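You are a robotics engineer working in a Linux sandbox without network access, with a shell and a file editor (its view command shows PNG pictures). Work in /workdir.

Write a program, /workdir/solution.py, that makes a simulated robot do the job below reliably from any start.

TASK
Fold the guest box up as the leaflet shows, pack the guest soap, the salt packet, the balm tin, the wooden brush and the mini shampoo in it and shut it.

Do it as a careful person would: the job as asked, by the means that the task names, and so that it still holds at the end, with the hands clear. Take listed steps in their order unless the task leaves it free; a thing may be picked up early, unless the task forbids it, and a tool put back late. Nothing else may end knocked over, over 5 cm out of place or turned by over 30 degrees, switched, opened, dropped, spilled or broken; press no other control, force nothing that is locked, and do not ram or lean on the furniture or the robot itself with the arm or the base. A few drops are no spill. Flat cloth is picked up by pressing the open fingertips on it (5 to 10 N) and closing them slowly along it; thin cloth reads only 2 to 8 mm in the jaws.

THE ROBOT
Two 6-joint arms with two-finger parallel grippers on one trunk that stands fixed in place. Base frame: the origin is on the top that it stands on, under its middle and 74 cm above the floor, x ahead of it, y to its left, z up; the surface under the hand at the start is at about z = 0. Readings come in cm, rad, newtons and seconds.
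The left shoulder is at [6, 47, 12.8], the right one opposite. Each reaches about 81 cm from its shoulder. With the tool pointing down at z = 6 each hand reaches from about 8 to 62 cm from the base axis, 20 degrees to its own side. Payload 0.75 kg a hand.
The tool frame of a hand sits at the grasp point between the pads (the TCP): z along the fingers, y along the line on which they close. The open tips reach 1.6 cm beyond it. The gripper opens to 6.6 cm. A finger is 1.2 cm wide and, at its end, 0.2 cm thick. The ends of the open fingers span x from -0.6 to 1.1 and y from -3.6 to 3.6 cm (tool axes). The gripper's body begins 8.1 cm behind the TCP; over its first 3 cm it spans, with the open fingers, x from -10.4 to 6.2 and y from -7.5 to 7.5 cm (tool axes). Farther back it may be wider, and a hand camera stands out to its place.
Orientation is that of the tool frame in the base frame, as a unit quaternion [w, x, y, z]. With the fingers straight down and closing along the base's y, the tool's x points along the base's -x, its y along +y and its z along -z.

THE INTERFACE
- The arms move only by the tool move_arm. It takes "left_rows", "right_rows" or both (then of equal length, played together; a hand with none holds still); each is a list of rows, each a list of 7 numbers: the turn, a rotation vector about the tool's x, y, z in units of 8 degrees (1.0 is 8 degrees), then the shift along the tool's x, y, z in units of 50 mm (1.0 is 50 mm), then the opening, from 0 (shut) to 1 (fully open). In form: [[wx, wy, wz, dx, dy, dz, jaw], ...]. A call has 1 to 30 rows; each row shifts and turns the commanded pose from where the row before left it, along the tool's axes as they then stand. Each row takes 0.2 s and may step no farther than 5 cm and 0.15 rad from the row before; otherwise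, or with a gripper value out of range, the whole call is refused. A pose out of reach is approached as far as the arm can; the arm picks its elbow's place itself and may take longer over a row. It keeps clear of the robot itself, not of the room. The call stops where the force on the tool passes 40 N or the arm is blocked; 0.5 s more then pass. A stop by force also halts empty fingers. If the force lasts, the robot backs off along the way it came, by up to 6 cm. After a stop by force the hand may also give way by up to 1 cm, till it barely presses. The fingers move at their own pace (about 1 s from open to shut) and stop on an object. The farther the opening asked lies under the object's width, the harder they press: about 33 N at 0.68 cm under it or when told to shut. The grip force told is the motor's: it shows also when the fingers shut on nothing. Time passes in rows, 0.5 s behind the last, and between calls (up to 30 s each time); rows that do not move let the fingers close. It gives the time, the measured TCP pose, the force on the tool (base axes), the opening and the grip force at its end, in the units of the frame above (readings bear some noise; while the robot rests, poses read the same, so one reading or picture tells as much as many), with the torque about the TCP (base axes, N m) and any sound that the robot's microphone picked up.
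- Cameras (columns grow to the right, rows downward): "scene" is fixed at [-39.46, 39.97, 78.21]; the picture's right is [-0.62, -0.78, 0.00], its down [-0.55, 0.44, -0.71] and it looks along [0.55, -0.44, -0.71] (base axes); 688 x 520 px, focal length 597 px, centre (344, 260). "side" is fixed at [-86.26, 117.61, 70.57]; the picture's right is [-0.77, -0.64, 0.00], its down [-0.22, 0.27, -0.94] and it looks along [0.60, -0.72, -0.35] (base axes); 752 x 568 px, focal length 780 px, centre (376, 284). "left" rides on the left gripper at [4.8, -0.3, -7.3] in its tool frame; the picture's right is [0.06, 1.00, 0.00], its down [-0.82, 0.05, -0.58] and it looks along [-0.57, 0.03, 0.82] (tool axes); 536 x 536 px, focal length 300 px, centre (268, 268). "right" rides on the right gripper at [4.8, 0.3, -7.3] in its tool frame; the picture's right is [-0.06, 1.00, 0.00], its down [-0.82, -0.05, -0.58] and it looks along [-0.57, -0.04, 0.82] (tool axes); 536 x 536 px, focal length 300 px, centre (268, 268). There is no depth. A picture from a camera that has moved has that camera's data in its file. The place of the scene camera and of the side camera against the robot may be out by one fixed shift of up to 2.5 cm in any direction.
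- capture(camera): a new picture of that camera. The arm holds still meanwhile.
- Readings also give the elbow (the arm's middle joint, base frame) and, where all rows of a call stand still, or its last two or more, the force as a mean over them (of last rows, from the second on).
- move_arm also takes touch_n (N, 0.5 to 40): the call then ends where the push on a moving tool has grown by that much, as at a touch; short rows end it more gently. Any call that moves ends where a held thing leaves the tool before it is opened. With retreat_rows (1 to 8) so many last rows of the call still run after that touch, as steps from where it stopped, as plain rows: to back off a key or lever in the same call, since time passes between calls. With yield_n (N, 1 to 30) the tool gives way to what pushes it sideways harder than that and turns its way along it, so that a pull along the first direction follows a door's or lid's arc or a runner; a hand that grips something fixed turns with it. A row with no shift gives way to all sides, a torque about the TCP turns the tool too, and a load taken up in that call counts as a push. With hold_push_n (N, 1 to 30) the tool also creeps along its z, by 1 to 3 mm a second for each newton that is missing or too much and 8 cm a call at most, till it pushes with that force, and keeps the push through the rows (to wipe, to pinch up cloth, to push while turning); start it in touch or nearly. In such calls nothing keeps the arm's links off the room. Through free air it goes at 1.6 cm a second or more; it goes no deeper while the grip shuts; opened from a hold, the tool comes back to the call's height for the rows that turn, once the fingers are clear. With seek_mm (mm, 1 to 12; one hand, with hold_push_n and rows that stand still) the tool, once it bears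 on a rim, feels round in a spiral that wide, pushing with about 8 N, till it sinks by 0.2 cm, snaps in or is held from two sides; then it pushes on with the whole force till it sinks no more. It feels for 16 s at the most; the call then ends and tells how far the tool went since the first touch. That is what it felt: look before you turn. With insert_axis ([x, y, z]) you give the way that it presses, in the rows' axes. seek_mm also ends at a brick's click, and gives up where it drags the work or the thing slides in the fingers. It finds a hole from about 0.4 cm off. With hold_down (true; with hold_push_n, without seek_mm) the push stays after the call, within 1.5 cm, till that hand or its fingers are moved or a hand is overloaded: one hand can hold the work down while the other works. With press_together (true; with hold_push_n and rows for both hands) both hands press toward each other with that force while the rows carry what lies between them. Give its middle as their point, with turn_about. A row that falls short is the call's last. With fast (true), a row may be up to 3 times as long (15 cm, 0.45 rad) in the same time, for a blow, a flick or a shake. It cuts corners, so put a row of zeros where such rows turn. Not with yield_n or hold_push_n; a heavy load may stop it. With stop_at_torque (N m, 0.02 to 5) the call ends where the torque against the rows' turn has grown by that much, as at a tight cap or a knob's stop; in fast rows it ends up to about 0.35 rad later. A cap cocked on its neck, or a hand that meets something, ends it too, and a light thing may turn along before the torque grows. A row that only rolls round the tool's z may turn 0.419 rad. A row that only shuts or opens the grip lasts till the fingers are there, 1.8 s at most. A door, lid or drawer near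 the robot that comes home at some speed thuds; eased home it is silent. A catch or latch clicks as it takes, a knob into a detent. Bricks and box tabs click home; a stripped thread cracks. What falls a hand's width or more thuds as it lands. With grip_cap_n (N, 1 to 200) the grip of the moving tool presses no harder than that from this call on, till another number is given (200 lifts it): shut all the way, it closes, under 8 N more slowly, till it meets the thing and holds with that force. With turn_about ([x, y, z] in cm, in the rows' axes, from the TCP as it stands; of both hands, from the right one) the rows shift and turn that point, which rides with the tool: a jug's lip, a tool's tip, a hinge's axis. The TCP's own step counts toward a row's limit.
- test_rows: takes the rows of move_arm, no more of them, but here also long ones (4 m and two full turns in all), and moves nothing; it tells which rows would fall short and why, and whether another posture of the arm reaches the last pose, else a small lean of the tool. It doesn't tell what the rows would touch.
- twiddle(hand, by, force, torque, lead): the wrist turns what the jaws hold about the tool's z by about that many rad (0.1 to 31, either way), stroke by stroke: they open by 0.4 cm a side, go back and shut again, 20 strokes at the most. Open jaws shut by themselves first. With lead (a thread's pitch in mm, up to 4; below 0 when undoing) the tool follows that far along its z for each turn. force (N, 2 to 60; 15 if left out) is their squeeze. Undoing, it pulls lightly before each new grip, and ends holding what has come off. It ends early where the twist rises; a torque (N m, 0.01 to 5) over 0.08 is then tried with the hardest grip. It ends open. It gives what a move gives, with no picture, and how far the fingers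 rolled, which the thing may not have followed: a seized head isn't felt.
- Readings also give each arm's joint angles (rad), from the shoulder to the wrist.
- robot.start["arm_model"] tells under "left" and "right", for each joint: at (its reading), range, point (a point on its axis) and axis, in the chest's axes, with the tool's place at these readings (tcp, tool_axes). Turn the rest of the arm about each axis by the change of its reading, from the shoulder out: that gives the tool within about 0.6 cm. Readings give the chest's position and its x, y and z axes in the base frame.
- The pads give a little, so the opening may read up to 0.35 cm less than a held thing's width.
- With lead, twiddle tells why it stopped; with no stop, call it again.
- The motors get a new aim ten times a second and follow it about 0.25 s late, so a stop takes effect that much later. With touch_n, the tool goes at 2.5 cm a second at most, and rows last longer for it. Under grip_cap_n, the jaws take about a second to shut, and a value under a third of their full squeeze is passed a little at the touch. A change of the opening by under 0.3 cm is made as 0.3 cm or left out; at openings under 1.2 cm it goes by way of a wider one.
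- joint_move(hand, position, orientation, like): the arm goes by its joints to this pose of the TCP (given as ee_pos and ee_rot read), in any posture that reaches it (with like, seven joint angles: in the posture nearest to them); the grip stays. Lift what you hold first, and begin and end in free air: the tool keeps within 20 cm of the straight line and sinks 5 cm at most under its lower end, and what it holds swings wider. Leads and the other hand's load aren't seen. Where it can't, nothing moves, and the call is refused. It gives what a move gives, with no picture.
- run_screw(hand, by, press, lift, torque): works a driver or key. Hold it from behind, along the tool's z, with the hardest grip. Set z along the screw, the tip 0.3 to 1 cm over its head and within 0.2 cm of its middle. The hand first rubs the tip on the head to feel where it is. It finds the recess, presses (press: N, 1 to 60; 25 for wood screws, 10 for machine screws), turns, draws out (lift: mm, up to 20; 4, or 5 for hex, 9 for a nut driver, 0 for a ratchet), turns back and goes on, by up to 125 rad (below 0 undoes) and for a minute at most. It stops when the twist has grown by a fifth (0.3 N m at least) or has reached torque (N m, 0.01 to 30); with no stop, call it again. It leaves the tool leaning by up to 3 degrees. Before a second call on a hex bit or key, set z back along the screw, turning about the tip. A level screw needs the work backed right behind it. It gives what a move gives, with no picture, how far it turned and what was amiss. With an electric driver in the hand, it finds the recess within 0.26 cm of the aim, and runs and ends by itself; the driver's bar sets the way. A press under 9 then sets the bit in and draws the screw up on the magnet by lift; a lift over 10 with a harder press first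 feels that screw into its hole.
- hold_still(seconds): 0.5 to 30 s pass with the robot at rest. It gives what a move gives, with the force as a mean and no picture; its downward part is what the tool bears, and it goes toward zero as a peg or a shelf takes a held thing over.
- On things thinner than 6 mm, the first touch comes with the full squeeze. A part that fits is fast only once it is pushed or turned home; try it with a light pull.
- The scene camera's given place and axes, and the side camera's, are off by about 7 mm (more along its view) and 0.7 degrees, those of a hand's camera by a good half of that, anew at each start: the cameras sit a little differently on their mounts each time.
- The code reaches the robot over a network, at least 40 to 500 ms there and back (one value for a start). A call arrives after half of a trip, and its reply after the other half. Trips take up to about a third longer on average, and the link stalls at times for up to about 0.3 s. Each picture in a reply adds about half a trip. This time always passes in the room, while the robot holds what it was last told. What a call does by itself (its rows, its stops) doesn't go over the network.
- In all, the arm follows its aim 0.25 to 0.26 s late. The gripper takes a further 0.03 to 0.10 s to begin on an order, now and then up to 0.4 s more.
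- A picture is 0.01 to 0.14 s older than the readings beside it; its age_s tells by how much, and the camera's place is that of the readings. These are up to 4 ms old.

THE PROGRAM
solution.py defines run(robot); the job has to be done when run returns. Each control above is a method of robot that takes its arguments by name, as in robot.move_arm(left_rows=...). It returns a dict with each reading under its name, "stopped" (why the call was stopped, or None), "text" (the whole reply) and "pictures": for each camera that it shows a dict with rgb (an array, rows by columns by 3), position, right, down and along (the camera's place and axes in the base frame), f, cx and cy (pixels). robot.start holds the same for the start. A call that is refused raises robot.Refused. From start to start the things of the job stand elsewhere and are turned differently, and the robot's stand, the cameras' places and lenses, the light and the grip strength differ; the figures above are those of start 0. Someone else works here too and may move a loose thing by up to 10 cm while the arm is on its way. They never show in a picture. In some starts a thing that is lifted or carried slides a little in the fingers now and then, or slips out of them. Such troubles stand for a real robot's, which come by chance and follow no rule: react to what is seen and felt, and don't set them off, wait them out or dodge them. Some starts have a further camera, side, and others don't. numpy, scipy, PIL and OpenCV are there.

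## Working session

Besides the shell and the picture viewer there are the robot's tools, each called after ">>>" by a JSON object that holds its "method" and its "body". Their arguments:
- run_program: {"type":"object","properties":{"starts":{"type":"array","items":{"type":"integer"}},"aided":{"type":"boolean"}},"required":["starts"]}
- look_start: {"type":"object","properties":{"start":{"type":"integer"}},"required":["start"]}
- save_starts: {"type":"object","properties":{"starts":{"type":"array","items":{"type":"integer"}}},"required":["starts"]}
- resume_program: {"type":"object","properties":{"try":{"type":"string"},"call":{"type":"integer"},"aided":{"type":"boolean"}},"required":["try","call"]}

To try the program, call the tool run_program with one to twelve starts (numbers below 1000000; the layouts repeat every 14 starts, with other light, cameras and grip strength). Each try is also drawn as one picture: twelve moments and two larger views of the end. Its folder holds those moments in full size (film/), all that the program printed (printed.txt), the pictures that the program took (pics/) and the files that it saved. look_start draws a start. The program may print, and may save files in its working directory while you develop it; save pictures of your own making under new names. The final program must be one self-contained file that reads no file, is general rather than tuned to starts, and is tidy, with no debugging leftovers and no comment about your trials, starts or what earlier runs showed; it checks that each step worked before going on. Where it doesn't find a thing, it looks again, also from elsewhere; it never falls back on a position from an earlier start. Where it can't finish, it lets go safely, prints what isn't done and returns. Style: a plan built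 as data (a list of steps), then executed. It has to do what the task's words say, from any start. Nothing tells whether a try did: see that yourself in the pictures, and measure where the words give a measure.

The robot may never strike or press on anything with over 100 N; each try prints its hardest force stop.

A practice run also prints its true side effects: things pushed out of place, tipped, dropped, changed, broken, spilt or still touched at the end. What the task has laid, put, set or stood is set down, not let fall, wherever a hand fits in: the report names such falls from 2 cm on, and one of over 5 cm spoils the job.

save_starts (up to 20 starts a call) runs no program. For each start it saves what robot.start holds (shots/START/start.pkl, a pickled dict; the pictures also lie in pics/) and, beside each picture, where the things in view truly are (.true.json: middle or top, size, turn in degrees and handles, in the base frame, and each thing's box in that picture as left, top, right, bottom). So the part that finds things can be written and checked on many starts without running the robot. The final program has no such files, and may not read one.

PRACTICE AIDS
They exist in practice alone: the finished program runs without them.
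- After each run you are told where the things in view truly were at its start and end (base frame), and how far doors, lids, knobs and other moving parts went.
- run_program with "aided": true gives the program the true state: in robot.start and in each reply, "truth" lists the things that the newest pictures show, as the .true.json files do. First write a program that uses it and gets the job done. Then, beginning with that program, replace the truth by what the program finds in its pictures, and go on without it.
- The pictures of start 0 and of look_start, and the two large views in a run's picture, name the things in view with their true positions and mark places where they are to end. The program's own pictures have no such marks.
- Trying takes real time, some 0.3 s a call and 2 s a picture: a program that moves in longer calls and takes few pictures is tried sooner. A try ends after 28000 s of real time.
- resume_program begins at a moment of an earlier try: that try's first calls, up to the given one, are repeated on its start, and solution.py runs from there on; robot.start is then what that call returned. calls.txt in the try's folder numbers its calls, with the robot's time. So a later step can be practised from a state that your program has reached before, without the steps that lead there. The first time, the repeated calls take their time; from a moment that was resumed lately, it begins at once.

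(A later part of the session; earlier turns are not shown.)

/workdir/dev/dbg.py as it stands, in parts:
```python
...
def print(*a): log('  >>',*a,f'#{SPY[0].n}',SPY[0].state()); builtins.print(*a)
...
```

```bash
cd /workdir && cat src/*.py | diff - solution.py && wc -l solution.py && python -c "import solution; print('ok')"
```

```text
1725 solution.py
ok
```

>>> {"method": "run_program", "body": {"starts": [87,88,89,90,91,92,93,94,95,96,97,98]}}

```text
start 87: the program ran to its end; ended at 771 s after 301 calls; force stops 1, the hardest at 40 N; side effects: none; picture: runs/129_start87/film.png
truly, at the start (base frame, cm): guest box middle [13.0, -17.2, 0.2], turned 10.0 degrees; guest soap middle [29.5, -39.2, 1.1], turned -18.0 degrees; guest box inside top [13.0, -17.0, 0.3], turned 10.0 degrees; salt packet middle [21.0, 25.8, 1.1], turned -44.0 degrees; balm tin middle [28.0, -47.7, 1.0], turned -97.0 degrees; wooden brush middle [9.6, 29.0, 1.1], turned -165.0 degrees; mini shampoo middle [20.7, 35.8, 1.1], turned -94.0 degrees; guest box leaflet middle [42.9, -9.6, 13.3], turned -96.0 degrees; guest box right back ear middle [23.1, -3.4, 0.2], turned to 0.0 degrees (shut 90.0, open 0.0); guest box right lid wing middle [20.0, 7.9, 0.2], turned to 0.0 degrees (shut 90.0, open 0.0); guest box right side middle [25.1, -15.0, 0.2], turned to 0.0 degrees (shut 90.0, open 0.0); guest box right front ear middle [27.2, -26.6, 0.2], turned to -0.0 degrees (shut 90.0, open 0.0); guest box lid middle [8.9, 5.6, 0.2], turned to 0.0 degrees (shut 90.0, open 0.0); guest box back wall middle [10.9, -5.5, 0.2], turned to -0.0 degrees (shut 90.0, open 0.0); guest box wall top middle [15.6, -31.7, 0.2], turned to -0.0 degrees (shut 90.0, open 0.0);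 guest box inner wall middle [16.1, -34.6, 0.2], turned to -0.0 degrees (shut 90.0, open 0.0)
truly, at the end (base frame, cm): guest box middle [13.5, -22.4, 0.2], turned 91.0 degrees; guest soap middle [29.5, -39.2, 1.1], turned -18.0 degrees; guest box inside top [13.3, -22.4, 0.3], turned 91.0 degrees; salt packet middle [21.0, 25.8, 1.1], turned -44.0 degrees; balm tin middle [28.0, -47.7, 1.0], turned -97.0 degrees; wooden brush middle [9.6, 29.0, 1.1], turned -165.0 degrees; mini shampoo middle [20.7, 35.8, 1.1], turned -94.0 degrees; guest box right lid wing middle [-10.2, -11.5, 0.2], turned to 0.4 degrees (shut 90.0, open 0.0); guest box lid middle [-9.6, -22.8, 0.2], turned to 0.0 degrees (shut 90.0, open 0.0); guest box lid flap middle [-20.5, -23.0, 0.1], turned to 0.1 degrees (shut 90.0, open 0.0); guest box right back ear middle [4.6, -15.8, 2.8], turned to 90.9 degrees (shut 90.0, open 0.0); guest box back wall middle [1.7, -22.6, 0.2], turned to -0.1 degrees (shut 90.0, open 0.0); guest box left lid wing middle [-9.8, -34.1, 0.2], turned to 0.2 degrees (shut 90.0, open 0.0); guest box left back ear middle [4.8, -29.3, 2.8], turned to 90.2 degrees (shut 90.0, open 0.0); guest box right side middle [13.3, -12.7, 2.8], turned to 89.6 degrees (shut 90.0, open 0.0); guest box left side middle [13.7, -32.0, 2.8], turned to 89.6 degrees (shut 90.0, open 0.0)
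truly, parts that move: guest box right back ear turns from 90 (shut) to 0 (open) degrees: 0 at the start, -30.5 to 154.7 on the way, 90.9 at the end; guest box right lid wing turns from 90 (shut) to 0 (open) degrees: 0 at the start, 0 to 0.5 on the way, 0.4 at the end; guest box right side turns from 90 (shut) to 0 (open) degrees: 0 at the start, 0 to 149 on the way, 89.6 at the end; guest box right front ear turns from 90 (shut) to 0 (open) degrees: -0 at the start, -30.1 to 151.4 on the way, 89.6 at the end; guest box lid turns from 90 (shut) to 0 (open) degrees: 0 at the start, -0.3 to 0 on the way, 0 at the end; guest box back wall turns from 90 (shut) to 0 (open) degrees: -0 at the start, -1.2 to 2.7 on the way, -0.1 at the end; guest box wall top turns from 90 (shut) to 0 (open) degrees: -0 at the start, -0 to 98.4 on the way, 91.3 at the end; guest box inner wall turns from 90 (shut) to 0 (open) degrees: -0 at the start, -0 to 110.5 on the way, 87.9 at the end
fold the lid's right wing: the right hand missed the card
fold the lid's right wing: the right hand has no free way to [ 17.8 -32.7  36.3]
fold the lid's right wing: the right hand has no free way to [ 17.8 -32.7  36.3]
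fold the lid's right wing: the right hand has no free way to [ 17.8 -32.7  36.3]
fold the lid's right wing: the right hand has no free way to [ 17.8 -32.7  36.3]
fold the lid's right wing: the right hand has no free way to [ 17.8 -32.7  36.3]
fold the lid's right wing: the right hand has no free way to [ 17.8 -32.7  36.3]
Not done: fold the lid's right wing; fold the lid's left wing and its flap; tow the box to where both hands reach in; pack the guest soap; pack the salt packet; pack the balm tin; pack the wooden brush; pack the mini shampoo; shut the lid

start 88: the program ran to its end; ended at 1254 s after 444 calls; force stops 0; side effects: none; picture: runs/129_start88/film.png
truly, at the start (base frame, cm): guest box middle [8.0, -21.7, 0.2], turned 10.0 degrees; guest soap middle [28.4, -49.2, 1.1], turned 11.0 degrees; guest box inside top [7.9, -21.5, 0.3], turned 10.0 degrees; salt packet middle [53.1, 20.9, 1.1], turned -86.0 degrees; balm tin middle [41.5, -51.1, 1.0], turned -32.0 degrees; wooden brush middle [12.7, 21.6, 1.1], turned 126.0 degrees; mini shampoo middle [32.8, 18.1, 1.1], turned 170.0 degrees; pocket tissue pack middle [54.0, 37.0, 5.3], turned -98.0 degrees; guest box right front ear middle [22.2, -31.0, 0.2], turned to -0.0 degrees (shut 90.0, open 0.0); guest box inner wall middle [11.2, -39.2, 0.2], turned to -0.0 degrees (shut 90.0, open 0.0); guest box wall top middle [10.6, -36.3, 0.2], turned to -0.0 degrees (shut 90.0, open 0.0); guest box front wall middle [10.1, -33.3, 0.2], turned to -0.0 degrees (shut 90.0, open 0.0); bath salts jar middle [55.0, -54.0, 5.5], turned -90.0 degrees; guest box leaflet middle [40.3, -11.9, 13.3], turned -87.0 degrees; guest box right side middle [20.1, -19.5, 0.2], turned to 0.0 degrees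 (shut 90.0, open 0.0); bubble bath bottle middle [56.0, -64.0, 11.5], turned -104.0 degrees
truly, at the end (base frame, cm): guest box middle [15.3, -18.4, 0.2], turned 89.0 degrees; guest soap middle [18.5, -22.6, 1.4], turned 89.0 degrees; guest box inside top [15.2, -18.4, 0.3], turned 89.0 degrees; salt packet middle [19.4, -14.9, 1.4], turned -91.0 degrees; balm tin middle [12.3, -23.9, 1.3], turned 117.0 degrees; wooden brush middle [9.2, -17.3, 1.4], turned 92.0 degrees; mini shampoo middle [14.0, -14.8, 1.4], turned 89.0 degrees; guest box left lid wing middle [14.8, -27.5, 3.1], turned to 93.3 degrees (shut 90.0, open 0.0); guest box left side middle [15.2, -28.1, 2.8], turned to 89.6 degrees (shut 90.0, open 0.0); guest box lid middle [14.6, -18.4, 5.2], turned to 94.0 degrees (shut 90.0, open 0.0); guest box wall top middle [24.2, -18.6, 5.5], turned to 89.0 degrees (shut 90.0, open 0.0); guest box left front ear middle [24.1, -25.3, 2.8], turned to 89.6 degrees (shut 90.0, open 0.0); guest box left back ear middle [6.4, -25.0, 2.8], turned to 89.5 degrees (shut 90.0, open 0.0); guest box inner wall middle [23.8, -18.6, 2.9], turned to 90.3 degrees (shut 90.0, open 0.0); guest box lid flap middle [23.3, -18.5, 2.7], turned to 85.8 degrees (shut 90.0, open 0.0); guest box front wall middle [24.5, -18.6, 2.8], turned to 89.5 degrees (shut 90.0, open 0.0)
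truly, parts that move: guest box right front ear turns from 90 (shut) to 0 (open) degrees: -0 at the start, -37.8 to 150 on the way, 89.6 at the end; guest box inner wall turns from 90 (shut) to 0 (open) degrees: -0 at the start, -0 to 111.1 on the way, 90.3 at the end; guest box wall top turns from 90 (shut) to 0 (open) degrees: -0 at the start, -0.1 to 98.1 on the way, 89 at the end; guest box front wall turns from 90 (shut) to 0 (open) degrees: -0 at the start, -0 to 90.7 on the way, 89.5 at the end; guest box right side turns from 90 (shut) to 0 (open) degrees: 0 at the start, 0 to 151.1 on the way, 89.6 at the end; guest box left front ear turns from 90 (shut) to 0 (open) degrees: -0 at the start, -30.7 to 150.3 on the way, 89.6 at the end; guest box left side turns from 90 (shut) to 0 (open) degrees: 0 at the start, 0 to 149.1 on the way, 89.6 at the end; guest box back wall turns from 90 (shut) to 0 (open) degrees: -0 at the start, -3 to 90.5 on the way, 87.7 at the end

start 89: the program ran to its end; ended at 1351 s after 479 calls; force stops 0; side effects: none; picture: runs/129_start89/film.png
truly, at the start (base frame, cm): guest box middle [6.8, -19.9, 0.2], turned 14.0 degrees; guest soap middle [27.7, -55.0, 1.1], turned 61.0 degrees; guest box inside top [6.7, -19.7, 0.3], turned 14.0 degrees; salt packet middle [14.6, 19.5, 1.1], turned -40.0 degrees; balm tin middle [19.8, -44.6, 1.0], turned 18.0 degrees; wooden brush middle [37.0, 6.2, 1.1], turned 43.0 degrees; mini shampoo middle [31.3, 27.0, 1.1], turned -160.0 degrees; guest box right back ear middle [15.9, -5.5, 0.2], turned to 0.0 degrees (shut 90.0, open 0.0); guest box right side middle [18.7, -16.9, 0.2], turned to 0.0 degrees (shut 90.0, open 0.0); guest box right lid wing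 middle [12.0, 5.6, 0.2], turned to 0.0 degrees (shut 90.0, open 0.0); guest box right front ear middle [21.6, -28.3, 0.2], turned to -0.0 degrees (shut 90.0, open 0.0); guest box leaflet middle [48.5, -20.8, 13.3], turned -88.0 degrees; guest box inner wall middle [11.1, -37.1, 0.2], turned to -0.0 degrees (shut 90.0, open 0.0); guest box wall top middle [10.4, -34.3, 0.2], turned to -0.0 degrees (shut 90.0, open 0.0); guest box front wall middle [9.7, -31.4, 0.2], turned to -0.0 degrees (shut 90.0, open 0.0); guest box back wall middle [3.9, -8.4, 0.2], turned to -0.0 degrees (shut 90.0, open 0.0)
truly, at the end (base frame, cm): guest box middle [14.4, -18.7, 0.2], turned 88.0 degrees; guest soap middle [17.4, -22.7, 1.4], turned 88.0 degrees; guest box inside top [14.3, -18.7, 0.3], turned 88.0 degrees; salt packet middle [18.4, -14.7, 1.4], turned -92.0 degrees; balm tin middle [11.0, -24.4, 1.3], turned 85.0 degrees; wooden brush middle [8.3, -17.8, 1.4], turned -88.0 degrees; mini shampoo middle [13.0, -15.2, 1.4], turned 90.0 degrees; guest box left lid wing middle [13.7, -27.9, 3.2], turned to 89.7 degrees (shut 90.0, open 0.0); guest box lid middle [13.7, -18.7, 5.3], turned to 93.5 degrees (shut 90.0, open 0.0); guest box wall top middle [23.3, -19.0, 5.5], turned to 88.9 degrees (shut 90.0, open 0.0); guest box left side middle [14.1, -28.4, 2.8], turned to 89.6 degrees (shut 90.0, open 0.0); guest box left front ear middle [23.1, -25.7, 2.8], turned to 89.6 degrees (shut 90.0, open 0.0); guest box left back ear middle [5.4, -25.1, 2.8], turned to 89.5 degrees (shut 90.0, open 0.0); guest box lid flap middle [22.5, -19.0, 2.9], turned to 86.3 degrees (shut 90.0, open 0.0); guest box inner wall middle [22.9, -19.0, 2.9], turned to 90.3 degrees (shut 90.0, open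 0.0); guest box front wall middle [23.6, -19.0, 2.8], turned to 89.5 degrees (shut 90.0, open 0.0)
truly, parts that move: guest box right back ear turns from 90 (shut) to 0 (open) degrees: 0 at the start, -37.1 to 153.5 on the way, 89.5 at the end; guest box right side turns from 90 (shut) to 0 (open) degrees: 0 at the start, 0 to 150.8 on the way, 90.1 at the end; guest box right lid wing turns from 90 (shut) to 0 (open) degrees: 0 at the start, 0 to 155.5 on the way, 90.9 at the end; guest box right front ear turns from 90 (shut) to 0 (open) degrees: -0 at the start, -36.8 to 150.3 on the way, 89.6 at the end; guest box inner wall turns from 90 (shut) to 0 (open) degrees: -0 at the start, -0 to 111.2 on the way, 90.3 at the end; guest box wall top turns from 90 (shut) to 0 (open) degrees: -0 at the start, -0 to 98.3 on the way, 88.9 at the end; guest box front wall turns from 90 (shut) to 0 (open) degrees: -0 at the start, -0.1 to 90.7 on the way, 89.5 at the end; guest box back wall turns from 90 (shut) to 0 (open) degrees: -0 at the start, -2.3 to 90.5 on the way, 87.7 at the end
roll the front wall over the ears and lock it: the right hand missed the card

start 90: the program ran to its end; ended at 1226 s after 426 calls; force stops 0; side effects: none; picture: runs/129_start90/film.png
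truly, at the start (base frame, cm): guest box middle [7.6, -16.8, 0.2], turned -6.0 degrees; guest soap middle [40.8, -51.9, 1.1], turned -1.0 degrees; salt packet middle [30.5, 15.5, 1.1], turned -49.0 degrees; balm tin middle [24.2, -42.0, 1.0], turned 105.0 degrees; wooden brush middle [28.4, 35.1, 1.1], turned 58.0 degrees; mini shampoo middle [17.0, 32.0, 1.1], turned -127.0 degrees; guest box leaflet middle [45.9, -4.0, 13.3], turned -89.0 degrees; guest box right lid wing middle [21.3, 5.3, 0.2], turned to 0.0 degrees (shut 90.0, open 0.0); guest box right back ear middle [21.1, -6.4, 0.2], turned to 0.0 degrees (shut 90.0, open 0.0); guest box lid middle [10.0, 6.2, 0.2], turned to 0.0 degrees (shut 90.0, open 0.0); guest box back wall middle [8.9, -5.1, 0.2], turned to -0.0 degrees (shut 90.0, open 0.0); guest box right side middle [19.9, -18.1, 0.2], turned to 0.0 degrees (shut 90.0, open 0.0); guest box lid flap middle [11.2, 17.0, 0.2], turned to 0.0 degrees (shut 90.0, open 0.0); guest box right front ear middle [18.6, -29.8, 0.2], turned to -0.0 degrees (shut 90.0, open 0.0); guest box left lid wing middle [-1.1, 7.7, 0.2], turned to 0.0 degrees (shut 90.0, open 0.0); bath salts jar middle [55.0, -54.0, 5.5], turned -90.0 degrees
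truly, at the end (base frame, cm): guest box middle [15.0, -18.2, 0.2], turned 89.0 degrees; guest soap middle [18.1, -22.1, 1.4], turned 89.0 degrees; guest box inside top [14.8, -18.2, 0.3], turned 89.0 degrees; salt packet middle [18.8, -14.4, 1.4], turned -91.0 degrees; balm tin middle [11.7, -23.9, 1.3], turned 175.0 degrees; mini shampoo middle [13.4, -14.9, 1.4], turned 90.0 degrees; guest box left lid wing middle [14.4, -27.3, 3.0], turned to 94.5 degrees (shut 90.0, open 0.0); guest box wall top middle [23.8, -18.4, 5.5], turned to 89.3 degrees (shut 90.0, open 0.0); guest box left side middle [14.8, -27.9, 2.8], turned to 89.6 degrees (shut 90.0, open 0.0); guest box lid middle [14.3, -18.2, 5.1], turned to 94.4 degrees (shut 90.0, open 0.0); guest box left front ear middle [23.7, -25.1, 2.8], turned to 89.6 degrees (shut 90.0, open 0.0); guest box left back ear middle [6.0, -24.8, 2.8], turned to 89.5 degrees (shut 90.0, open 0.0); guest box inner wall middle [23.4, -18.4, 2.9], turned to 89.9 degrees (shut 90.0, open 0.0); guest box front wall middle [24.1, -18.4, 2.8], turned to 89.5 degrees (shut 90.0, open 0.0); guest box lid flap middle [23.0, -18.4, 2.6], turned to 85.4 degrees (shut 90.0, open 0.0); guest box back wall middle [5.7, -18.1, 2.8], turned to 87.8 degrees (shut 90.0, open 0.0)
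truly, parts that move: guest box right lid wing turns from 90 (shut) to 0 (open) degrees: 0 at the start, 0 to 158.3 on the way, 91.6 at the end; guest box right back ear turns from 90 (shut) to 0 (open) degrees: 0 at the start, -40 to 154.1 on the way, 89.5 at the end; guest box lid turns from 90 (shut) to 0 (open) degrees: 0 at the start, -3.6 to 94.4 on the way, 94.4 at the end; guest box back wall turns from 90 (shut) to 0 (open) degrees: -0 at the start, -2.1 to 90.5 on the way, 87.8 at the end; guest box right side turns from 90 (shut) to 0 (open) degrees: 0 at the start, 0 to 151.5 on the way, 89.9 at the end; guest box lid flap turns from 90 (shut) to 0 (open) degrees: 0 at the start, 0 to 129.1 on the way, 85.4 at the end; guest box right front ear turns from 90 (shut) to 0 (open) degrees: -0 at the start, -39.7 to 151.3 on the way, 89.6 at the end; guest box left lid wing turns from 90 (shut) to 0 (open) degrees: 0 at the start, 0 to 160.9 on the way, 94.5 at the end

start 91: the program ran to its end; ended at 1456 s after 483 calls; force stops 1, the hardest at 40 N; side effects: none; picture: runs/129_start91/film.png
truly, at the start (base frame, cm): guest box middle [7.2, -19.6, 0.2], turned 5.0 degrees; guest soap middle [43.3, -38.6, 1.1], turned 79.0 degrees; salt packet middle [24.2, 30.7, 1.1], turned 14.0 degrees; balm tin middle [28.7, -36.0, 1.0], turned 167.0 degrees; wooden brush middle [1.7, 25.2, 1.1], turned -95.0 degrees; mini shampoo middle [15.8, 29.6, 1.1], turned 83.0 degrees; guest box leaflet middle [46.2, -1.3, 13.3], turned -82.0 degrees; bath salts jar middle [55.0, -54.0, 5.5], turned -90.0 degrees; guest box right lid wing middle [16.3, 4.8, 0.2], turned to 0.0 degrees (shut 90.0, open 0.0); guest box right back ear middle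 [18.4, -6.8, 0.2], turned to 0.0 degrees (shut 90.0, open 0.0); bubble bath bottle middle [56.0, -64.0, 11.5], turned -104.0 degrees; guest box right front ear middle [20.5, -30.2, 0.2], turned to -0.0 degrees (shut 90.0, open 0.0); guest box right side middle [19.5, -18.5, 0.2], turned to 0.0 degrees (shut 90.0, open 0.0); guest box lid middle [5.1, 3.4, 0.2], turned to 0.0 degrees (shut 90.0, open 0.0); guest box back wall middle [6.1, -7.8, 0.2], turned to -0.0 degrees (shut 90.0, open 0.0); guest box lid flap middle [4.1, 14.2, 0.2], turned to 0.0 degrees (shut 90.0, open 0.0)
truly, at the end (base frame, cm): guest box middle [15.1, -18.5, 0.2], turned 90.0 degrees; guest soap middle [18.1, -22.2, 1.4], turned 90.0 degrees; guest box inside top [15.0, -18.5, 0.3], turned 90.0 degrees; balm tin middle [11.9, -23.7, 1.3], turned -128.0 degrees; wooden brush middle [8.6, -17.8, 1.4], turned -91.0 degrees; mini shampoo middle [13.6, -14.9, 1.4], turned 91.0 degrees; guest box left lid wing middle [14.7, -27.7, 3.1], turned to 91.5 degrees (shut 90.0, open 0.0); guest box left side middle [15.1, -28.2, 2.8], turned to 89.6 degrees (shut 90.0, open 0.0); guest box wall top middle [24.0, -18.5, 5.5], turned to 88.6 degrees (shut 90.0, open 0.0); guest box lid middle [14.4, -18.5, 5.2], turned to 93.8 degrees (shut 90.0, open 0.0); guest box left front ear middle [24.0, -25.2, 2.8], turned to 89.6 degrees (shut 90.0, open 0.0); guest box left back ear middle [6.3, -25.2, 2.8], turned to 89.8 degrees (shut 90.0, open 0.0); guest box inner wall middle [23.6, -18.5, 2.9], turned to 90.7 degrees (shut 90.0, open 0.0); guest box lid flap middle [23.2, -18.5, 2.8], turned to 86.0 degrees (shut 90.0, open 0.0); guest box front wall middle [24.3, -18.5, 2.8], turned to 89.5 degrees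 (shut 90.0, open 0.0); guest box back wall middle [5.9, -18.5, 2.8], turned to 87.8 degrees (shut 90.0, open 0.0)
truly, parts that move: guest box right lid wing turns from 90 (shut) to 0 (open) degrees: 0 at the start, 0 to 160.7 on the way, 95.3 at the end; guest box right back ear turns from 90 (shut) to 0 (open) degrees: 0 at the start, -30.8 to 153.9 on the way, 89.6 at the end; guest box right front ear turns from 90 (shut) to 0 (open) degrees: -0 at the start, -30.4 to 151.7 on the way, 89.6 at the end; guest box right side turns from 90 (shut) to 0 (open) degrees: 0 at the start, 0 to 149.1 on the way, 89.6 at the end; guest box lid turns from 90 (shut) to 0 (open) degrees: 0 at the start, -1.6 to 94.4 on the way, 93.8 at the end; guest box back wall turns from 90 (shut) to 0 (open) degrees: -0 at the start, -1 to 90.5 on the way, 87.8 at the end; guest box lid flap turns from 90 (shut) to 0 (open) degrees: 0 at the start, 0 to 133.7 on the way, 86 at the end; guest box inner wall turns from 90 (shut) to 0 (open) degrees: -0 at the start, -0 to 111 on the way, 90.7 at the end

start 92: the program ran to its end; ended at 1240 s after 425 calls; force stops 0; side effects: none; picture: runs/129_start92/film.png
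truly, at the start (base frame, cm): guest box middle [11.7, -19.9, 0.2], turned 18.0 degrees; guest soap middle [25.7, -52.0, 1.1], turned 41.0 degrees; guest box inside top [11.6, -19.8, 0.3], turned 18.0 degrees; salt packet middle [42.1, 23.6, 1.1], turned -76.0 degrees; balm tin middle [38.0, -42.8, 1.0], turned 179.0 degrees; wooden brush middle [33.6, 18.9, 1.1], turned 145.0 degrees; mini shampoo middle [8.3, 25.2, 1.1], turned -71.0 degrees; guest box right back ear middle [19.7, -4.9, 0.2], turned to 0.0 degrees (shut 90.0, open 0.0); guest box leaflet middle [48.9, -8.4, 13.3], turned -86.0 degrees; guest box right lid wing middle [15.1, 5.9, 0.2], turned to 0.0 degrees (shut 90.0, open 0.0); guest box right side middle [23.4, -16.1, 0.2], turned to 0.0 degrees (shut 90.0, open 0.0); guest box back wall middle [8.0, -8.7, 0.2], turned to -0.0 degrees (shut 90.0, open 0.0); guest box lid middle [4.5, 2.1, 0.2], turned to 0.0 degrees (shut 90.0, open 0.0); guest box right front ear middle [27.0, -27.3, 0.2], turned to -0.0 degrees (shut 90.0, open 0.0); guest box inner wall middle [17.2, -36.8, 0.2], turned to -0.0 degrees (shut 90.0, open 0.0); guest box wall top middle [16.3, -34.0, 0.2], turned to -0.0 degrees (shut 90.0, open 0.0)
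truly, at the end (base frame, cm): guest box middle [15.0, -18.1, 0.2], turned 90.0 degrees; guest soap middle [18.0, -22.2, 1.4], turned 90.0 degrees; guest box inside top [14.8, -18.1, 0.3], turned 90.0 degrees; salt packet middle [18.7, -14.3, 1.4], turned -90.0 degrees; balm tin middle [11.7, -23.8, 1.3], turned -132.0 degrees; wooden brush middle [8.8, -17.2, 1.4], turned 90.0 degrees; mini shampoo middle [13.4, -16.3, 1.4], turned -89.0 degrees; guest box left lid wing middle [14.5, -27.3, 3.0], turned to 92.2 degrees (shut 90.0, open 0.0); guest box left side middle [15.0, -27.8, 2.8], turned to 89.7 degrees (shut 90.0, open 0.0); guest box wall top middle [23.8, -18.2, 5.5], turned to 90.0 degrees (shut 90.0, open 0.0); guest box lid middle [14.3, -18.1, 5.1], turned to 94.3 degrees (shut 90.0, open 0.0); guest box left front ear middle [23.8, -24.9, 2.8], turned to 89.6 degrees (shut 90.0, open 0.0); guest box left back ear middle [6.1, -24.9, 2.8], turned to 89.5 degrees (shut 90.0, open 0.0); guest box inner wall middle [23.5, -18.2, 2.8], turned to 89.2 degrees (shut 90.0, open 0.0); guest box front wall middle [24.2, -18.2, 2.8], turned to 89.5 degrees (shut 90.0, open 0.0); guest box lid flap middle [23.0, -18.2, 2.6], turned to 85.5 degrees (shut 90.0, open 0.0)
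truly, parts that move: guest box right back ear turns from 90 (shut) to 0 (open) degrees: 0 at the start, -32.4 to 152.7 on the way, 89.5 at the end; guest box right lid wing turns from 90 (shut) to 0 (open) degrees: 0 at the start, 0 to 158.8 on the way, 93 at the end; guest box right side turns from 90 (shut) to 0 (open) degrees: 0 at the start, 0 to 149.5 on the way, 89.7 at the end; guest box back wall turns from 90 (shut) to 0 (open) degrees: -0 at the start, -3.2 to 90.5 on the way, 87.8 at the end; guest box lid turns from 90 (shut) to 0 (open) degrees: 0 at the start, -2.2 to 94.4 on the way, 94.3 at the end; guest box right front ear turns from 90 (shut) to 0 (open) degrees: -0 at the start, -32 to 150.7 on the way, 89.6 at the end; guest box inner wall turns from 90 (shut) to 0 (open) degrees: -0 at the start, -0 to 109.7 on the way, 89.2 at the end; guest box wall top turns from 90 (shut) to 0 (open) degrees: -0 at the start, -0 to 98.3 on the way, 90 at the end

start 93: the program ran to its end; ended at 1463 s after 493 calls; force stops 1, the hardest at 40 N; side effects: none; picture: runs/129_start93/film.png
truly, at the start (base frame, cm): guest box middle [8.6, -19.5, 0.2], turned 7.0 degrees; guest soap middle [45.6, -41.9, 1.1], turned 110.0 degrees; salt packet middle [35.2, 16.9, 1.1], turned -168.0 degrees; balm tin middle [28.5, -47.0, 1.0], turned 154.0 degrees; wooden brush middle [3.5, 31.1, 1.1], turned 7.0 degrees; mini shampoo middle [25.4, 15.0, 1.1], turned 78.0 degrees; guest box leaflet middle [43.6, -11.8, 13.3], turned -84.0 degrees; guest box right back ear middle [19.4, -6.4, 0.2], turned to 0.0 degrees (shut 90.0, open 0.0); guest box right lid wing middle [17.0, 5.2, 0.2], turned to 0.0 degrees (shut 90.0, open 0.0);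 guest box right side middle [20.8, -18.0, 0.2], turned to 0.0 degrees (shut 90.0, open 0.0); guest box back wall middle [7.1, -7.7, 0.2], turned to -0.0 degrees (shut 90.0, open 0.0); bath salts jar middle [55.0, -54.0, 5.5], turned -90.0 degrees; guest box lid middle [5.8, 3.5, 0.2], turned to 0.0 degrees (shut 90.0, open 0.0); bubble bath bottle middle [56.0, -64.0, 11.5], turned -104.0 degrees; guest box lid flap middle [4.5, 14.2, 0.2], turned to 0.0 degrees (shut 90.0, open 0.0); guest box right front ear middle [22.2, -29.7, 0.2], turned to -0.0 degrees (shut 90.0, open 0.0)
truly, at the end (base frame, cm): guest box middle [14.6, -18.3, 0.2], turned 89.0 degrees; guest soap middle [17.4, -21.9, 1.4], turned -91.0 degrees; guest box inside top [14.4, -18.3, 0.3], turned 89.0 degrees; salt packet middle [18.4, -14.3, 1.4], turned 90.0 degrees; balm tin middle [11.2, -23.8, 1.3], turned -115.0 degrees; wooden brush middle [8.0, -17.7, 1.4], turned -91.0 degrees; mini shampoo middle [13.0, -14.8, 1.4], turned 90.0 degrees; guest box left lid wing middle [14.1, -27.5, 3.0], turned to 91.4 degrees (shut 90.0, open 0.0); guest box left side middle [14.5, -28.0, 2.8], turned to 89.7 degrees (shut 90.0, open 0.0); guest box wall top middle [23.4, -18.4, 5.5], turned to 89.1 degrees (shut 90.0, open 0.0); guest box lid middle [13.9, -18.3, 5.1], turned to 94.4 degrees (shut 90.0, open 0.0); guest box left front ear middle [23.4, -25.1, 2.8], turned to 89.6 degrees (shut 90.0, open 0.0); guest box left back ear middle [5.7, -25.0, 2.8], turned to 89.5 degrees (shut 90.0, open 0.0); guest box inner wall middle [23.1, -18.4, 2.9], turned to 90.1 degrees (shut 90.0, open 0.0); guest box front wall middle [23.8, -18.4, 2.8], turned to 89.5 degrees (shut 90.0, open 0.0); guest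 box lid flap middle [22.6, -18.4, 2.6], turned to 85.4 degrees (shut 90.0, open 0.0)
truly, parts that move: guest box right back ear turns from 90 (shut) to 0 (open) degrees: 0 at the start, -31.4 to 154.4 on the way, 89.5 at the end; guest box right lid wing turns from 90 (shut) to 0 (open) degrees: 0 at the start, 0 to 156.1 on the way, 91.7 at the end; guest box right side turns from 90 (shut) to 0 (open) degrees: 0 at the start, 0 to 149.2 on the way, 89.7 at the end; guest box back wall turns from 90 (shut) to 0 (open) degrees: -0 at the start, -0.7 to 90.5 on the way, 87.8 at the end; guest box lid turns from 90 (shut) to 0 (open) degrees: 0 at the start, -1.8 to 94.4 on the way, 94.4 at the end; guest box lid flap turns from 90 (shut) to 0 (open) degrees: 0 at the start, -0.1 to 134 on the way, 85.4 at the end; guest box right front ear turns from 90 (shut) to 0 (open) degrees: -0 at the start, -31 to 151.2 on the way, 89.6 at the end; guest box inner wall turns from 90 (shut) to 0 (open) degrees: -0 at the start, -0 to 110.8 on the way, 90.1 at the end

start 94: the program ran to its end; ended at 1261 s after 426 calls; force stops 0; side effects: none; picture: runs/129_start94/film.png
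truly, at the start (base frame, cm): guest box middle [5.6, -17.5, 0.2], turned -6.0 degrees; guest soap middle [30.7, -55.2, 1.1], turned -41.0 degrees; guest box inside top [5.6, -17.3, 0.3], turned -6.0 degrees; salt packet middle [25.9, 19.2, 1.1], turned -172.0 degrees; balm tin middle [31.1, -42.0, 1.0], turned -118.0 degrees; wooden brush middle [12.1, 26.1, 1.1], turned 28.0 degrees; mini shampoo middle [32.6, 28.1, 1.1], turned 141.0 degrees; guest box leaflet middle [39.3, -14.6, 13.3], turned -81.0 degrees; guest box right lid wing middle [19.3, 4.7, 0.2], turned to 0.0 degrees (shut 90.0, open 0.0); guest box right back ear middle [19.0, -7.1, 0.2], turned to 0.0 degrees (shut 90.0, open 0.0); guest box lid middle [8.0, 5.5, 0.2], turned to 0.0 degrees (shut 90.0, open 0.0); guest box right side middle [17.8, -18.8, 0.2], turned to 0.0 degrees (shut 90.0, open 0.0); guest box back wall middle [6.8, -5.7, 0.2], turned to -0.0 degrees (shut 90.0, open 0.0); guest box lid flap middle [9.1, 16.3, 0.2], turned to 0.0 degrees (shut 90.0, open 0.0); guest box right front ear middle [16.6, -30.5, 0.2], turned to -0.0 degrees (shut 90.0, open 0.0); guest box left lid wing middle [-3.2, 7.0, 0.2], turned to 0.0 degrees (shut 90.0, open 0.0)
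truly, at the end (base frame, cm): guest box middle [15.1, -18.4, 0.2], turned 88.0 degrees; guest soap middle [18.1, -22.3, 1.4], turned 88.0 degrees; guest box inside top [14.9, -18.4, 0.3], turned 88.0 degrees; salt packet middle [19.1, -14.6, 1.4], turned 87.0 degrees; balm tin middle [11.7, -23.8, 1.3], turned -29.0 degrees; wooden brush middle [8.9, -17.2, 1.4], turned 89.0 degrees; mini shampoo middle [13.7, -15.0, 1.4], turned 88.0 degrees; guest box left lid wing middle [14.2, -27.5, 3.1], turned to 92.5 degrees (shut 90.0, open 0.0); guest box left side middle [14.7, -28.1, 2.8], turned to 89.6 degrees (shut 90.0, open 0.0); guest box lid middle [14.3, -18.4, 5.1], turned to 94.3 degrees (shut 90.0, open 0.0); guest box wall top middle [23.9, -18.8, 5.4], turned to 91.8 degrees (shut 90.0, open 0.0); guest box left front ear middle [23.6, -25.5, 2.8], turned to 89.6 degrees (shut 90.0, open 0.0); guest box left back ear middle [5.9, -24.8, 2.8], turned to 89.5 degrees (shut 90.0, open 0.0); guest box inner wall middle [23.5, -18.8, 2.8], turned to 87.5 degrees (shut 90.0, open 0.0); guest box lid flap middle [23.1, -18.8, 2.6], turned to 85.5 degrees (shut 90.0, open 0.0); guest box front wall middle [24.2, -18.8, 2.8], turned to 89.5 degrees (shut 90.0, open 0.0)
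truly, parts that move: guest box right lid wing turns from 90 (shut) to 0 (open) degrees: 0 at the start, 0 to 153.3 on the way, 88.1 at the end; guest box right back ear turns from 90 (shut) to 0 (open) degrees: 0 at the start, -35.7 to 154.1 on the way, 89.6 at the end; guest box lid turns from 90 (shut) to 0 (open) degrees: 0 at the start, -4.1 to 94.4 on the way, 94.3 at the end; guest box right side turns from 90 (shut) to 0 (open) degrees: 0 at the start, 0 to 150.4 on the way, 89.6 at the end; guest box back wall turns from 90 (shut) to 0 (open) degrees: -0 at the start, -2.4 to 90.5 on the way, 87.7 at the end; guest box lid flap turns from 90 (shut) to 0 (open) degrees: 0 at the start, 0 to 135.3 on the way, 85.5 at the end; guest box right front ear turns from 90 (shut) to 0 (open) degrees: -0 at the start, -35.3 to 151.6 on the way, 89.6 at the end; guest box left lid wing turns from 90 (shut) to 0 (open) degrees: 0 at the start, 0 to 159.1 on the way, 92.5 at the end

start 95: the program ran to its end; ended at 1327 s after 435 calls; force stops 0; side effects: none; picture: runs/129_start95/film.png
truly, at the start (base frame, cm): guest box middle [5.6, -18.9, 0.2], turned -25.0 degrees; guest soap middle [42.2, -35.2, 1.1], turned -104.0 degrees; salt packet middle [14.6, 26.1, 1.1], turned -5.0 degrees; balm tin middle [27.4, -44.6, 1.0], turned 50.0 degrees; wooden brush middle [1.8, 30.5, 1.1], turned -98.0 degrees; mini shampoo middle [39.2, 26.7, 1.1], turned 141.0 degrees; guest box right lid wing middle [25.9, -2.5, 0.2], turned to 0.0 degrees (shut 90.0, open 0.0); guest box leaflet middle [47.9, -3.0, 13.3], turned -92.0 degrees; guest box lid middle [15.5, 2.0, 0.2], turned to 0.0 degrees (shut 90.0, open 0.0); guest box right back ear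 middle [21.8, -13.5, 0.2], turned to 0.0 degrees (shut 90.0, open 0.0); guest box lid flap middle [20.2, 11.9, 0.2], turned to 0.0 degrees (shut 90.0, open 0.0); guest box back wall middle [10.7, -8.2, 0.2], turned to -0.0 degrees (shut 90.0, open 0.0); guest box left lid wing middle [5.5, 7.2, 0.2], turned to 0.0 degrees (shut 90.0, open 0.0); guest box right side middle [16.8, -24.1, 0.2], turned to 0.0 degrees (shut 90.0, open 0.0); guest box right front ear middle [11.7, -34.7, 0.2], turned to -0.0 degrees (shut 90.0, open 0.0); guest box left side middle [-5.5, -13.6, 0.2], turned to 0.0 degrees (shut 90.0, open 0.0)
truly, at the end (base frame, cm): guest box middle [13.9, -18.0, 0.2], turned 89.0 degrees; guest soap middle [17.0, -22.1, 1.4], turned 89.0 degrees; guest box inside top [13.7, -18.0, 0.3], turned 89.0 degrees; balm tin middle [10.6, -23.5, 1.3], turned 140.0 degrees; wooden brush middle [7.8, -17.2, 1.4], turned 92.0 degrees; mini shampoo middle [12.5, -14.5, 1.4], turned 89.0 degrees; guest box wall top middle [22.7, -18.3, 5.5], turned to 90.3 degrees (shut 90.0, open 0.0); guest box left lid wing middle [13.2, -27.0, 3.0], turned to 95.9 degrees (shut 90.0, open 0.0); guest box left side middle [13.6, -27.7, 2.8], turned to 89.7 degrees (shut 90.0, open 0.0); guest box lid middle [13.2, -18.0, 5.1], turned to 94.4 degrees (shut 90.0, open 0.0); guest box left front ear middle [22.5, -25.0, 2.8], turned to 89.6 degrees (shut 90.0, open 0.0); guest box inner wall middle [22.3, -18.3, 2.8], turned to 88.9 degrees (shut 90.0, open 0.0); guest box front wall middle [23.0, -18.3, 2.8], turned to 89.5 degrees (shut 90.0, open 0.0); guest box lid flap middle [21.9, -18.2, 2.6], turned to 85.4 degrees (shut 90.0, open 0.0); guest box back wall middle [4.6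, -17.8, 2.8], turned to 87.8 degrees (shut 90.0, open 0.0); guest box right front ear middle [22.9, -11.6, 2.8], turned to 89.6 degrees (shut 90.0, open 0.0)
truly, parts that move: guest box right lid wing turns from 90 (shut) to 0 (open) degrees: 0 at the start, 0 to 161.5 on the way, 93.9 at the end; guest box lid turns from 90 (shut) to 0 (open) degrees: 0 at the start, -2.8 to 94.4 on the way, 94.4 at the end; guest box right back ear turns from 90 (shut) to 0 (open) degrees: 0 at the start, -33.6 to 154 on the way, 89.5 at the end; guest box lid flap turns from 90 (shut) to 0 (open) degrees: 0 at the start, 0 to 131.6 on the way, 85.4 at the end; guest box back wall turns from 90 (shut) to 0 (open) degrees: -0 at the start, -2.8 to 90.5 on the way, 87.8 at the end; guest box left lid wing turns from 90 (shut) to 0 (open) degrees: 0 at the start, 0 to 163.6 on the way, 95.9 at the end; guest box right side turns from 90 (shut) to 0 (open) degrees: 0 at the start, 0 to 149.8 on the way, 90.8 at the end; guest box right front ear turns from 90 (shut) to 0 (open) degrees: -0 at the start, -33.2 to 150.6 on the way, 89.6 at the end

start 96: the program ran to its end; ended at 1226 s after 449 calls; force stops 0; side effects: none; picture: runs/129_start96/film.png
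truly, at the start (base frame, cm): guest box middle [4.4, -18.3, 0.2], turned 7.0 degrees; guest soap middle [16.9, -59.0, 1.1], turned 53.0 degrees; guest box inside top [4.4, -18.1, 0.3], turned 7.0 degrees; salt packet middle [52.0, 22.9, 1.1], turned -16.0 degrees; balm tin middle [31.6, -42.5, 1.0], turned -71.0 degrees; wooden brush middle [8.0, 21.6, 1.1], turned -8.0 degrees; mini shampoo middle [20.2, 26.7, 1.1], turned -1.0 degrees; pocket tissue pack middle [49.0, 37.0, 5.3], turned -98.0 degrees; guest box right front ear middle [18.0, -28.4, 0.2], turned to -0.0 degrees (shut 90.0, open 0.0); bath salts jar middle [50.0, -54.0, 5.5], turned -90.0 degrees; guest box inner wall middle [6.6, -35.9, 0.2], turned to -0.0 degrees (shut 90.0, open 0.0); bubble bath bottle middle [51.0, -64.0, 11.5], turned -104.0 degrees; guest box wall top middle [6.2, -33.0, 0.2], turned to -0.0 degrees (shut 90.0, open 0.0); guest box leaflet middle [43.2, -8.6, 13.3], turned -90.0 degrees; guest box front wall middle [5.8, -30.0, 0.2], turned to -0.0 degrees (shut 90.0, open 0.0); guest box right side middle [16.6, -16.8, 0.2], turned to 0.0 degrees (shut 90.0, open 0.0)
truly, at the end (base frame, cm): guest box middle [15.4, -18.6, 0.2], turned 89.0 degrees; guest soap middle [18.5, -22.6, 1.4], turned 88.0 degrees; guest box inside top [15.2, -18.6, 0.3], turned 89.0 degrees; salt packet middle [19.0, -15.1, 1.4], turned -92.0 degrees; balm tin middle [11.8, -23.9, 1.3], turned -1.0 degrees; wooden brush middle [8.8, -17.3, 1.4], turned 93.0 degrees; mini shampoo middle [13.5, -17.0, 1.4], turned -90.0 degrees; guest box left lid wing middle [14.8, -27.6, 3.1], turned to 94.7 degrees (shut 90.0, open 0.0); guest box left side middle [15.2, -28.3, 2.8], turned to 89.6 degrees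 (shut 90.0, open 0.0); guest box lid middle [14.7, -18.6, 5.2], turned to 94.2 degrees (shut 90.0, open 0.0); guest box wall top middle [24.2, -18.8, 5.5], turned to 88.7 degrees (shut 90.0, open 0.0); guest box left front ear middle [24.1, -25.5, 2.8], turned to 89.6 degrees (shut 90.0, open 0.0); guest box left back ear middle [6.4, -25.1, 2.8], turned to 89.5 degrees (shut 90.0, open 0.0); guest box inner wall middle [23.9, -18.8, 2.9], turned to 90.5 degrees (shut 90.0, open 0.0); guest box lid flap middle [23.4, -18.8, 2.6], turned to 85.6 degrees (shut 90.0, open 0.0); guest box front wall middle [24.6, -18.8, 2.8], turned to 89.5 degrees (shut 90.0, open 0.0)
truly, parts that move: guest box right front ear turns from 90 (shut) to 0 (open) degrees: -0 at the start, -36.4 to 150.9 on the way, 89.6 at the end; guest box inner wall turns from 90 (shut) to 0 (open) degrees: -0 at the start, -0 to 111.7 on the way, 90.5 at the end; guest box wall top turns from 90 (shut) to 0 (open) degrees: -0 at the start, -0 to 97.9 on the way, 88.7 at the end; guest box front wall turns from 90 (shut) to 0 (open) degrees: -0 at the start, -0 to 90.7 on the way, 89.5 at the end; guest box right side turns from 90 (shut) to 0 (open) degrees: 0 at the start, 0 to 150.7 on the way, 89.6 at the end; guest box back wall turns from 90 (shut) to 0 (open) degrees: -0 at the start, -2.6 to 90.5 on the way, 87.8 at the end; guest box left side turns from 90 (shut) to 0 (open) degrees: 0 at the start, 0 to 150.3 on the way, 89.6 at the end; guest box right back ear turns from 90 (shut) to 0 (open) degrees: 0 at the start, -36.8 to 152.6 on the way, 89.5 at the end

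start 97: the program ran to its end; ended at 1354 s after 485 calls; force stops 1, the hardest at 40 N; side effects: none; picture: runs/129_start97/film.png
truly, at the start (base frame, cm): guest box middle [11.5, -15.9, 0.2], turned -5.0 degrees; guest soap middle [26.2, -47.3, 1.1], turned 149.0 degrees; salt packet middle [38.6, 24.6, 1.1], turned -53.0 degrees; balm tin middle [35.8, -53.8, 1.0], turned 41.0 degrees; wooden brush middle [6.3, 22.9, 1.1], turned 28.0 degrees; mini shampoo middle [20.1, 26.9, 1.1], turned 29.0 degrees; guest box leaflet middle [40.8, -14.0, 13.3], turned -88.0 degrees; guest box right lid wing middle [25.0, 6.4, 0.2], turned to 0.0 degrees (shut 90.0, open 0.0); guest box right back ear middle [24.9, -5.4, 0.2], turned to 0.0 degrees (shut 90.0, open 0.0); guest box lid middle [13.7, 7.1, 0.2], turned to 0.0 degrees (shut 90.0, open 0.0); guest box right side middle [23.7, -17.1, 0.2], turned to 0.0 degrees (shut 90.0, open 0.0); guest box back wall middle [12.6, -4.2, 0.2], turned to -0.0 degrees (shut 90.0, open 0.0); guest box lid flap middle [14.7, 17.9, 0.2], turned to 0.0 degrees (shut 90.0, open 0.0); guest box right front ear middle [22.6, -28.8, 0.2], turned to -0.0 degrees (shut 90.0, open 0.0); guest box front wall middle [10.3, -27.7, 0.2], turned to -0.0 degrees (shut 90.0, open 0.0); guest box wall top middle [10.1, -30.7, 0.2], turned to -0.0 degrees (shut 90.0, open 0.0)
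truly, at the end (base frame, cm): guest box middle [14.8, -18.3, 0.2], turned 90.0 degrees; guest soap middle [18.0, -22.1, 1.4], turned -90.0 degrees; guest box inside top [14.7, -18.3, 0.3], turned 90.0 degrees; salt packet middle [18.5, -14.3, 1.4], turned -90.0 degrees; balm tin middle [11.6, -23.8, 1.3], turned 152.0 degrees; wooden brush middle [8.6, -17.1, 1.4], turned 92.0 degrees; mini shampoo middle [13.2, -16.4, 1.4], turned -90.0 degrees; guest box left lid wing middle [14.4, -27.4, 3.0], turned to 94.3 degrees (shut 90.0, open 0.0); guest box left side middle [14.9, -28.0, 2.8], turned to 89.7 degrees (shut 90.0, open 0.0); guest box wall top middle [23.7, -18.3, 5.5], turned to 89.8 degrees (shut 90.0, open 0.0); guest box lid middle [14.1, -18.3, 5.1], turned to 94.4 degrees (shut 90.0, open 0.0); guest box left front ear middle [23.7, -25.0, 2.8], turned to 89.6 degrees (shut 90.0, open 0.0); guest box inner wall middle [23.3, -18.3, 2.8], turned to 89.5 degrees (shut 90.0, open 0.0); guest box front wall middle [24.0, -18.3, 2.8], turned to 89.5 degrees (shut 90.0, open 0.0); guest box lid flap middle [22.9, -18.3, 2.6], turned to 85.4 degrees (shut 90.0, open 0.0); guest box back wall middle [5.6, -18.3, 2.8], turned to 87.8 degrees (shut 90.0, open 0.0)
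truly, parts that move: guest box right lid wing turns from 90 (shut) to 0 (open) degrees: 0 at the start, 0 to 151.3 on the way, 88.6 at the end; guest box right back ear turns from 90 (shut) to 0 (open) degrees: 0 at the start, -29 to 155.1 on the way, 89.7 at the end; guest box lid turns from 90 (shut) to 0 (open) degrees: 0 at the start, -2.2 to 94.4 on the way, 94.4 at the end; guest box right side turns from 90 (shut) to 0 (open) degrees: 0 at the start, 0 to 148.5 on the way, 89.7 at the end; guest box back wall turns from 90 (shut) to 0 (open) degrees: -0 at the start, -2.1 to 90.5 on the way, 87.8 at the end; guest box lid flap turns from 90 (shut) to 0 (open) degrees: 0 at the start, 0 to 134 on the way, 85.4 at the end; guest box right front ear turns from 90 (shut) to 0 (open) degrees: -0 at the start, -28.6 to 151.1 on the way, 89.6 at the end; guest box front wall turns from 90 (shut) to 0 (open) degrees: -0 at the start, -0 to 90.8 on the way, 89.5 at the end

start 98: the program ran to its end; ended at 1295 s after 480 calls; force stops 0; side effects: none; picture: runs/129_start98/film.png
truly, at the start (base frame, cm): guest box middle [6.9, -17.6, 0.2], turned -6.0 degrees; guest soap middle [36.8, -44.6, 1.1], turned 117.0 degrees; guest box inside top [6.9, -17.5, 0.3], turned -6.0 degrees; salt packet middle [38.5, 27.5, 1.1], turned -124.0 degrees; balm tin middle [25.7, -32.9, 1.0], turned 54.0 degrees; wooden brush middle [4.0, 30.7, 1.1], turned 99.0 degrees; mini shampoo middle [23.2, 28.4, 1.1], turned -113.0 degrees; guest box leaflet middle [38.9, -0.6, 13.3], turned -77.0 degrees; guest box right lid wing middle [20.5, 4.6, 0.2], turned to 0.0 degrees (shut 90.0, open 0.0); guest box right back ear middle [20.3, -7.2, 0.2], turned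 to 0.0 degrees (shut 90.0, open 0.0); guest box right side middle [19.2, -18.9, 0.2], turned to 0.0 degrees (shut 90.0, open 0.0); guest box lid middle [9.2, 5.4, 0.2], turned to 0.0 degrees (shut 90.0, open 0.0); guest box lid flap middle [10.3, 16.2, 0.2], turned to 0.0 degrees (shut 90.0, open 0.0); guest box right front ear middle [18.0, -30.5, 0.2], turned to -0.0 degrees (shut 90.0, open 0.0); guest box back wall middle [8.1, -5.9, 0.2], turned to -0.0 degrees (shut 90.0, open 0.0); pocket tissue pack middle [54.0, 37.0, 5.3], turned -98.0 degrees
truly, at the end (base frame, cm): guest box middle [15.2, -18.9, 0.2], turned 88.0 degrees; guest soap middle [18.2, -22.6, 1.4], turned -92.0 degrees; guest box inside top [15.0, -18.8, 0.3], turned 88.0 degrees; salt packet middle [19.2, -14.6, 1.4], turned -91.0 degrees; balm tin middle [11.8, -23.8, 1.3], turned 126.0 degrees; wooden brush middle [9.2, -17.4, 1.4], turned 90.0 degrees; mini shampoo middle [13.9, -16.6, 1.4], turned -91.0 degrees; guest box left lid wing middle [14.4, -27.9, 3.0], turned to 93.5 degrees (shut 90.0, open 0.0); guest box lid middle [14.5, -18.8, 5.1], turned to 94.4 degrees (shut 90.0, open 0.0); guest box left side middle [14.8, -28.5, 2.8], turned to 89.6 degrees (shut 90.0, open 0.0); guest box wall top middle [24.0, -19.2, 5.5], turned to 88.5 degrees (shut 90.0, open 0.0); guest box left front ear middle [23.8, -25.9, 2.8], turned to 89.6 degrees (shut 90.0, open 0.0); guest box left back ear middle [6.1, -25.3, 2.8], turned to 89.5 degrees (shut 90.0, open 0.0); guest box inner wall middle [23.6, -19.2, 2.9], turned to 90.7 degrees (shut 90.0, open 0.0); guest box front wall middle [24.4, -19.2, 2.8], turned to 89.5 degrees (shut 90.0, open 0.0); guest box lid flap middle [23.2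, -19.1, 2.6], turned to 85.4 degrees (shut 90.0, open 0.0)
truly, parts that move: guest box right lid wing turns from 90 (shut) to 0 (open) degrees: 0 at the start, 0 to 158.4 on the way, 90.7 at the end; guest box right back ear turns from 90 (shut) to 0 (open) degrees: 0 at the start, -36.7 to 154.4 on the way, 89.5 at the end; guest box right side turns from 90 (shut) to 0 (open) degrees: 0 at the start, 0 to 150.7 on the way, 89.7 at the end; guest box lid turns from 90 (shut) to 0 (open) degrees: 0 at the start, -2.4 to 94.4 on the way, 94.4 at the end; guest box lid flap turns from 90 (shut) to 0 (open) degrees: 0 at the start, -0.1 to 128.2 on the way, 85.4 at the end; guest box right front ear turns from 90 (shut) to 0 (open) degrees: -0 at the start, -36.3 to 151.2 on the way, 89.6 at the end; guest box back wall turns from 90 (shut) to 0 (open) degrees: -0 at the start, -1.9 to 90.5 on the way, 87.8 at the end; guest box front wall turns from 90 (shut) to 0 (open) degrees: -0 at the start, -0 to 90.7 on the way, 89.5 at the end
```

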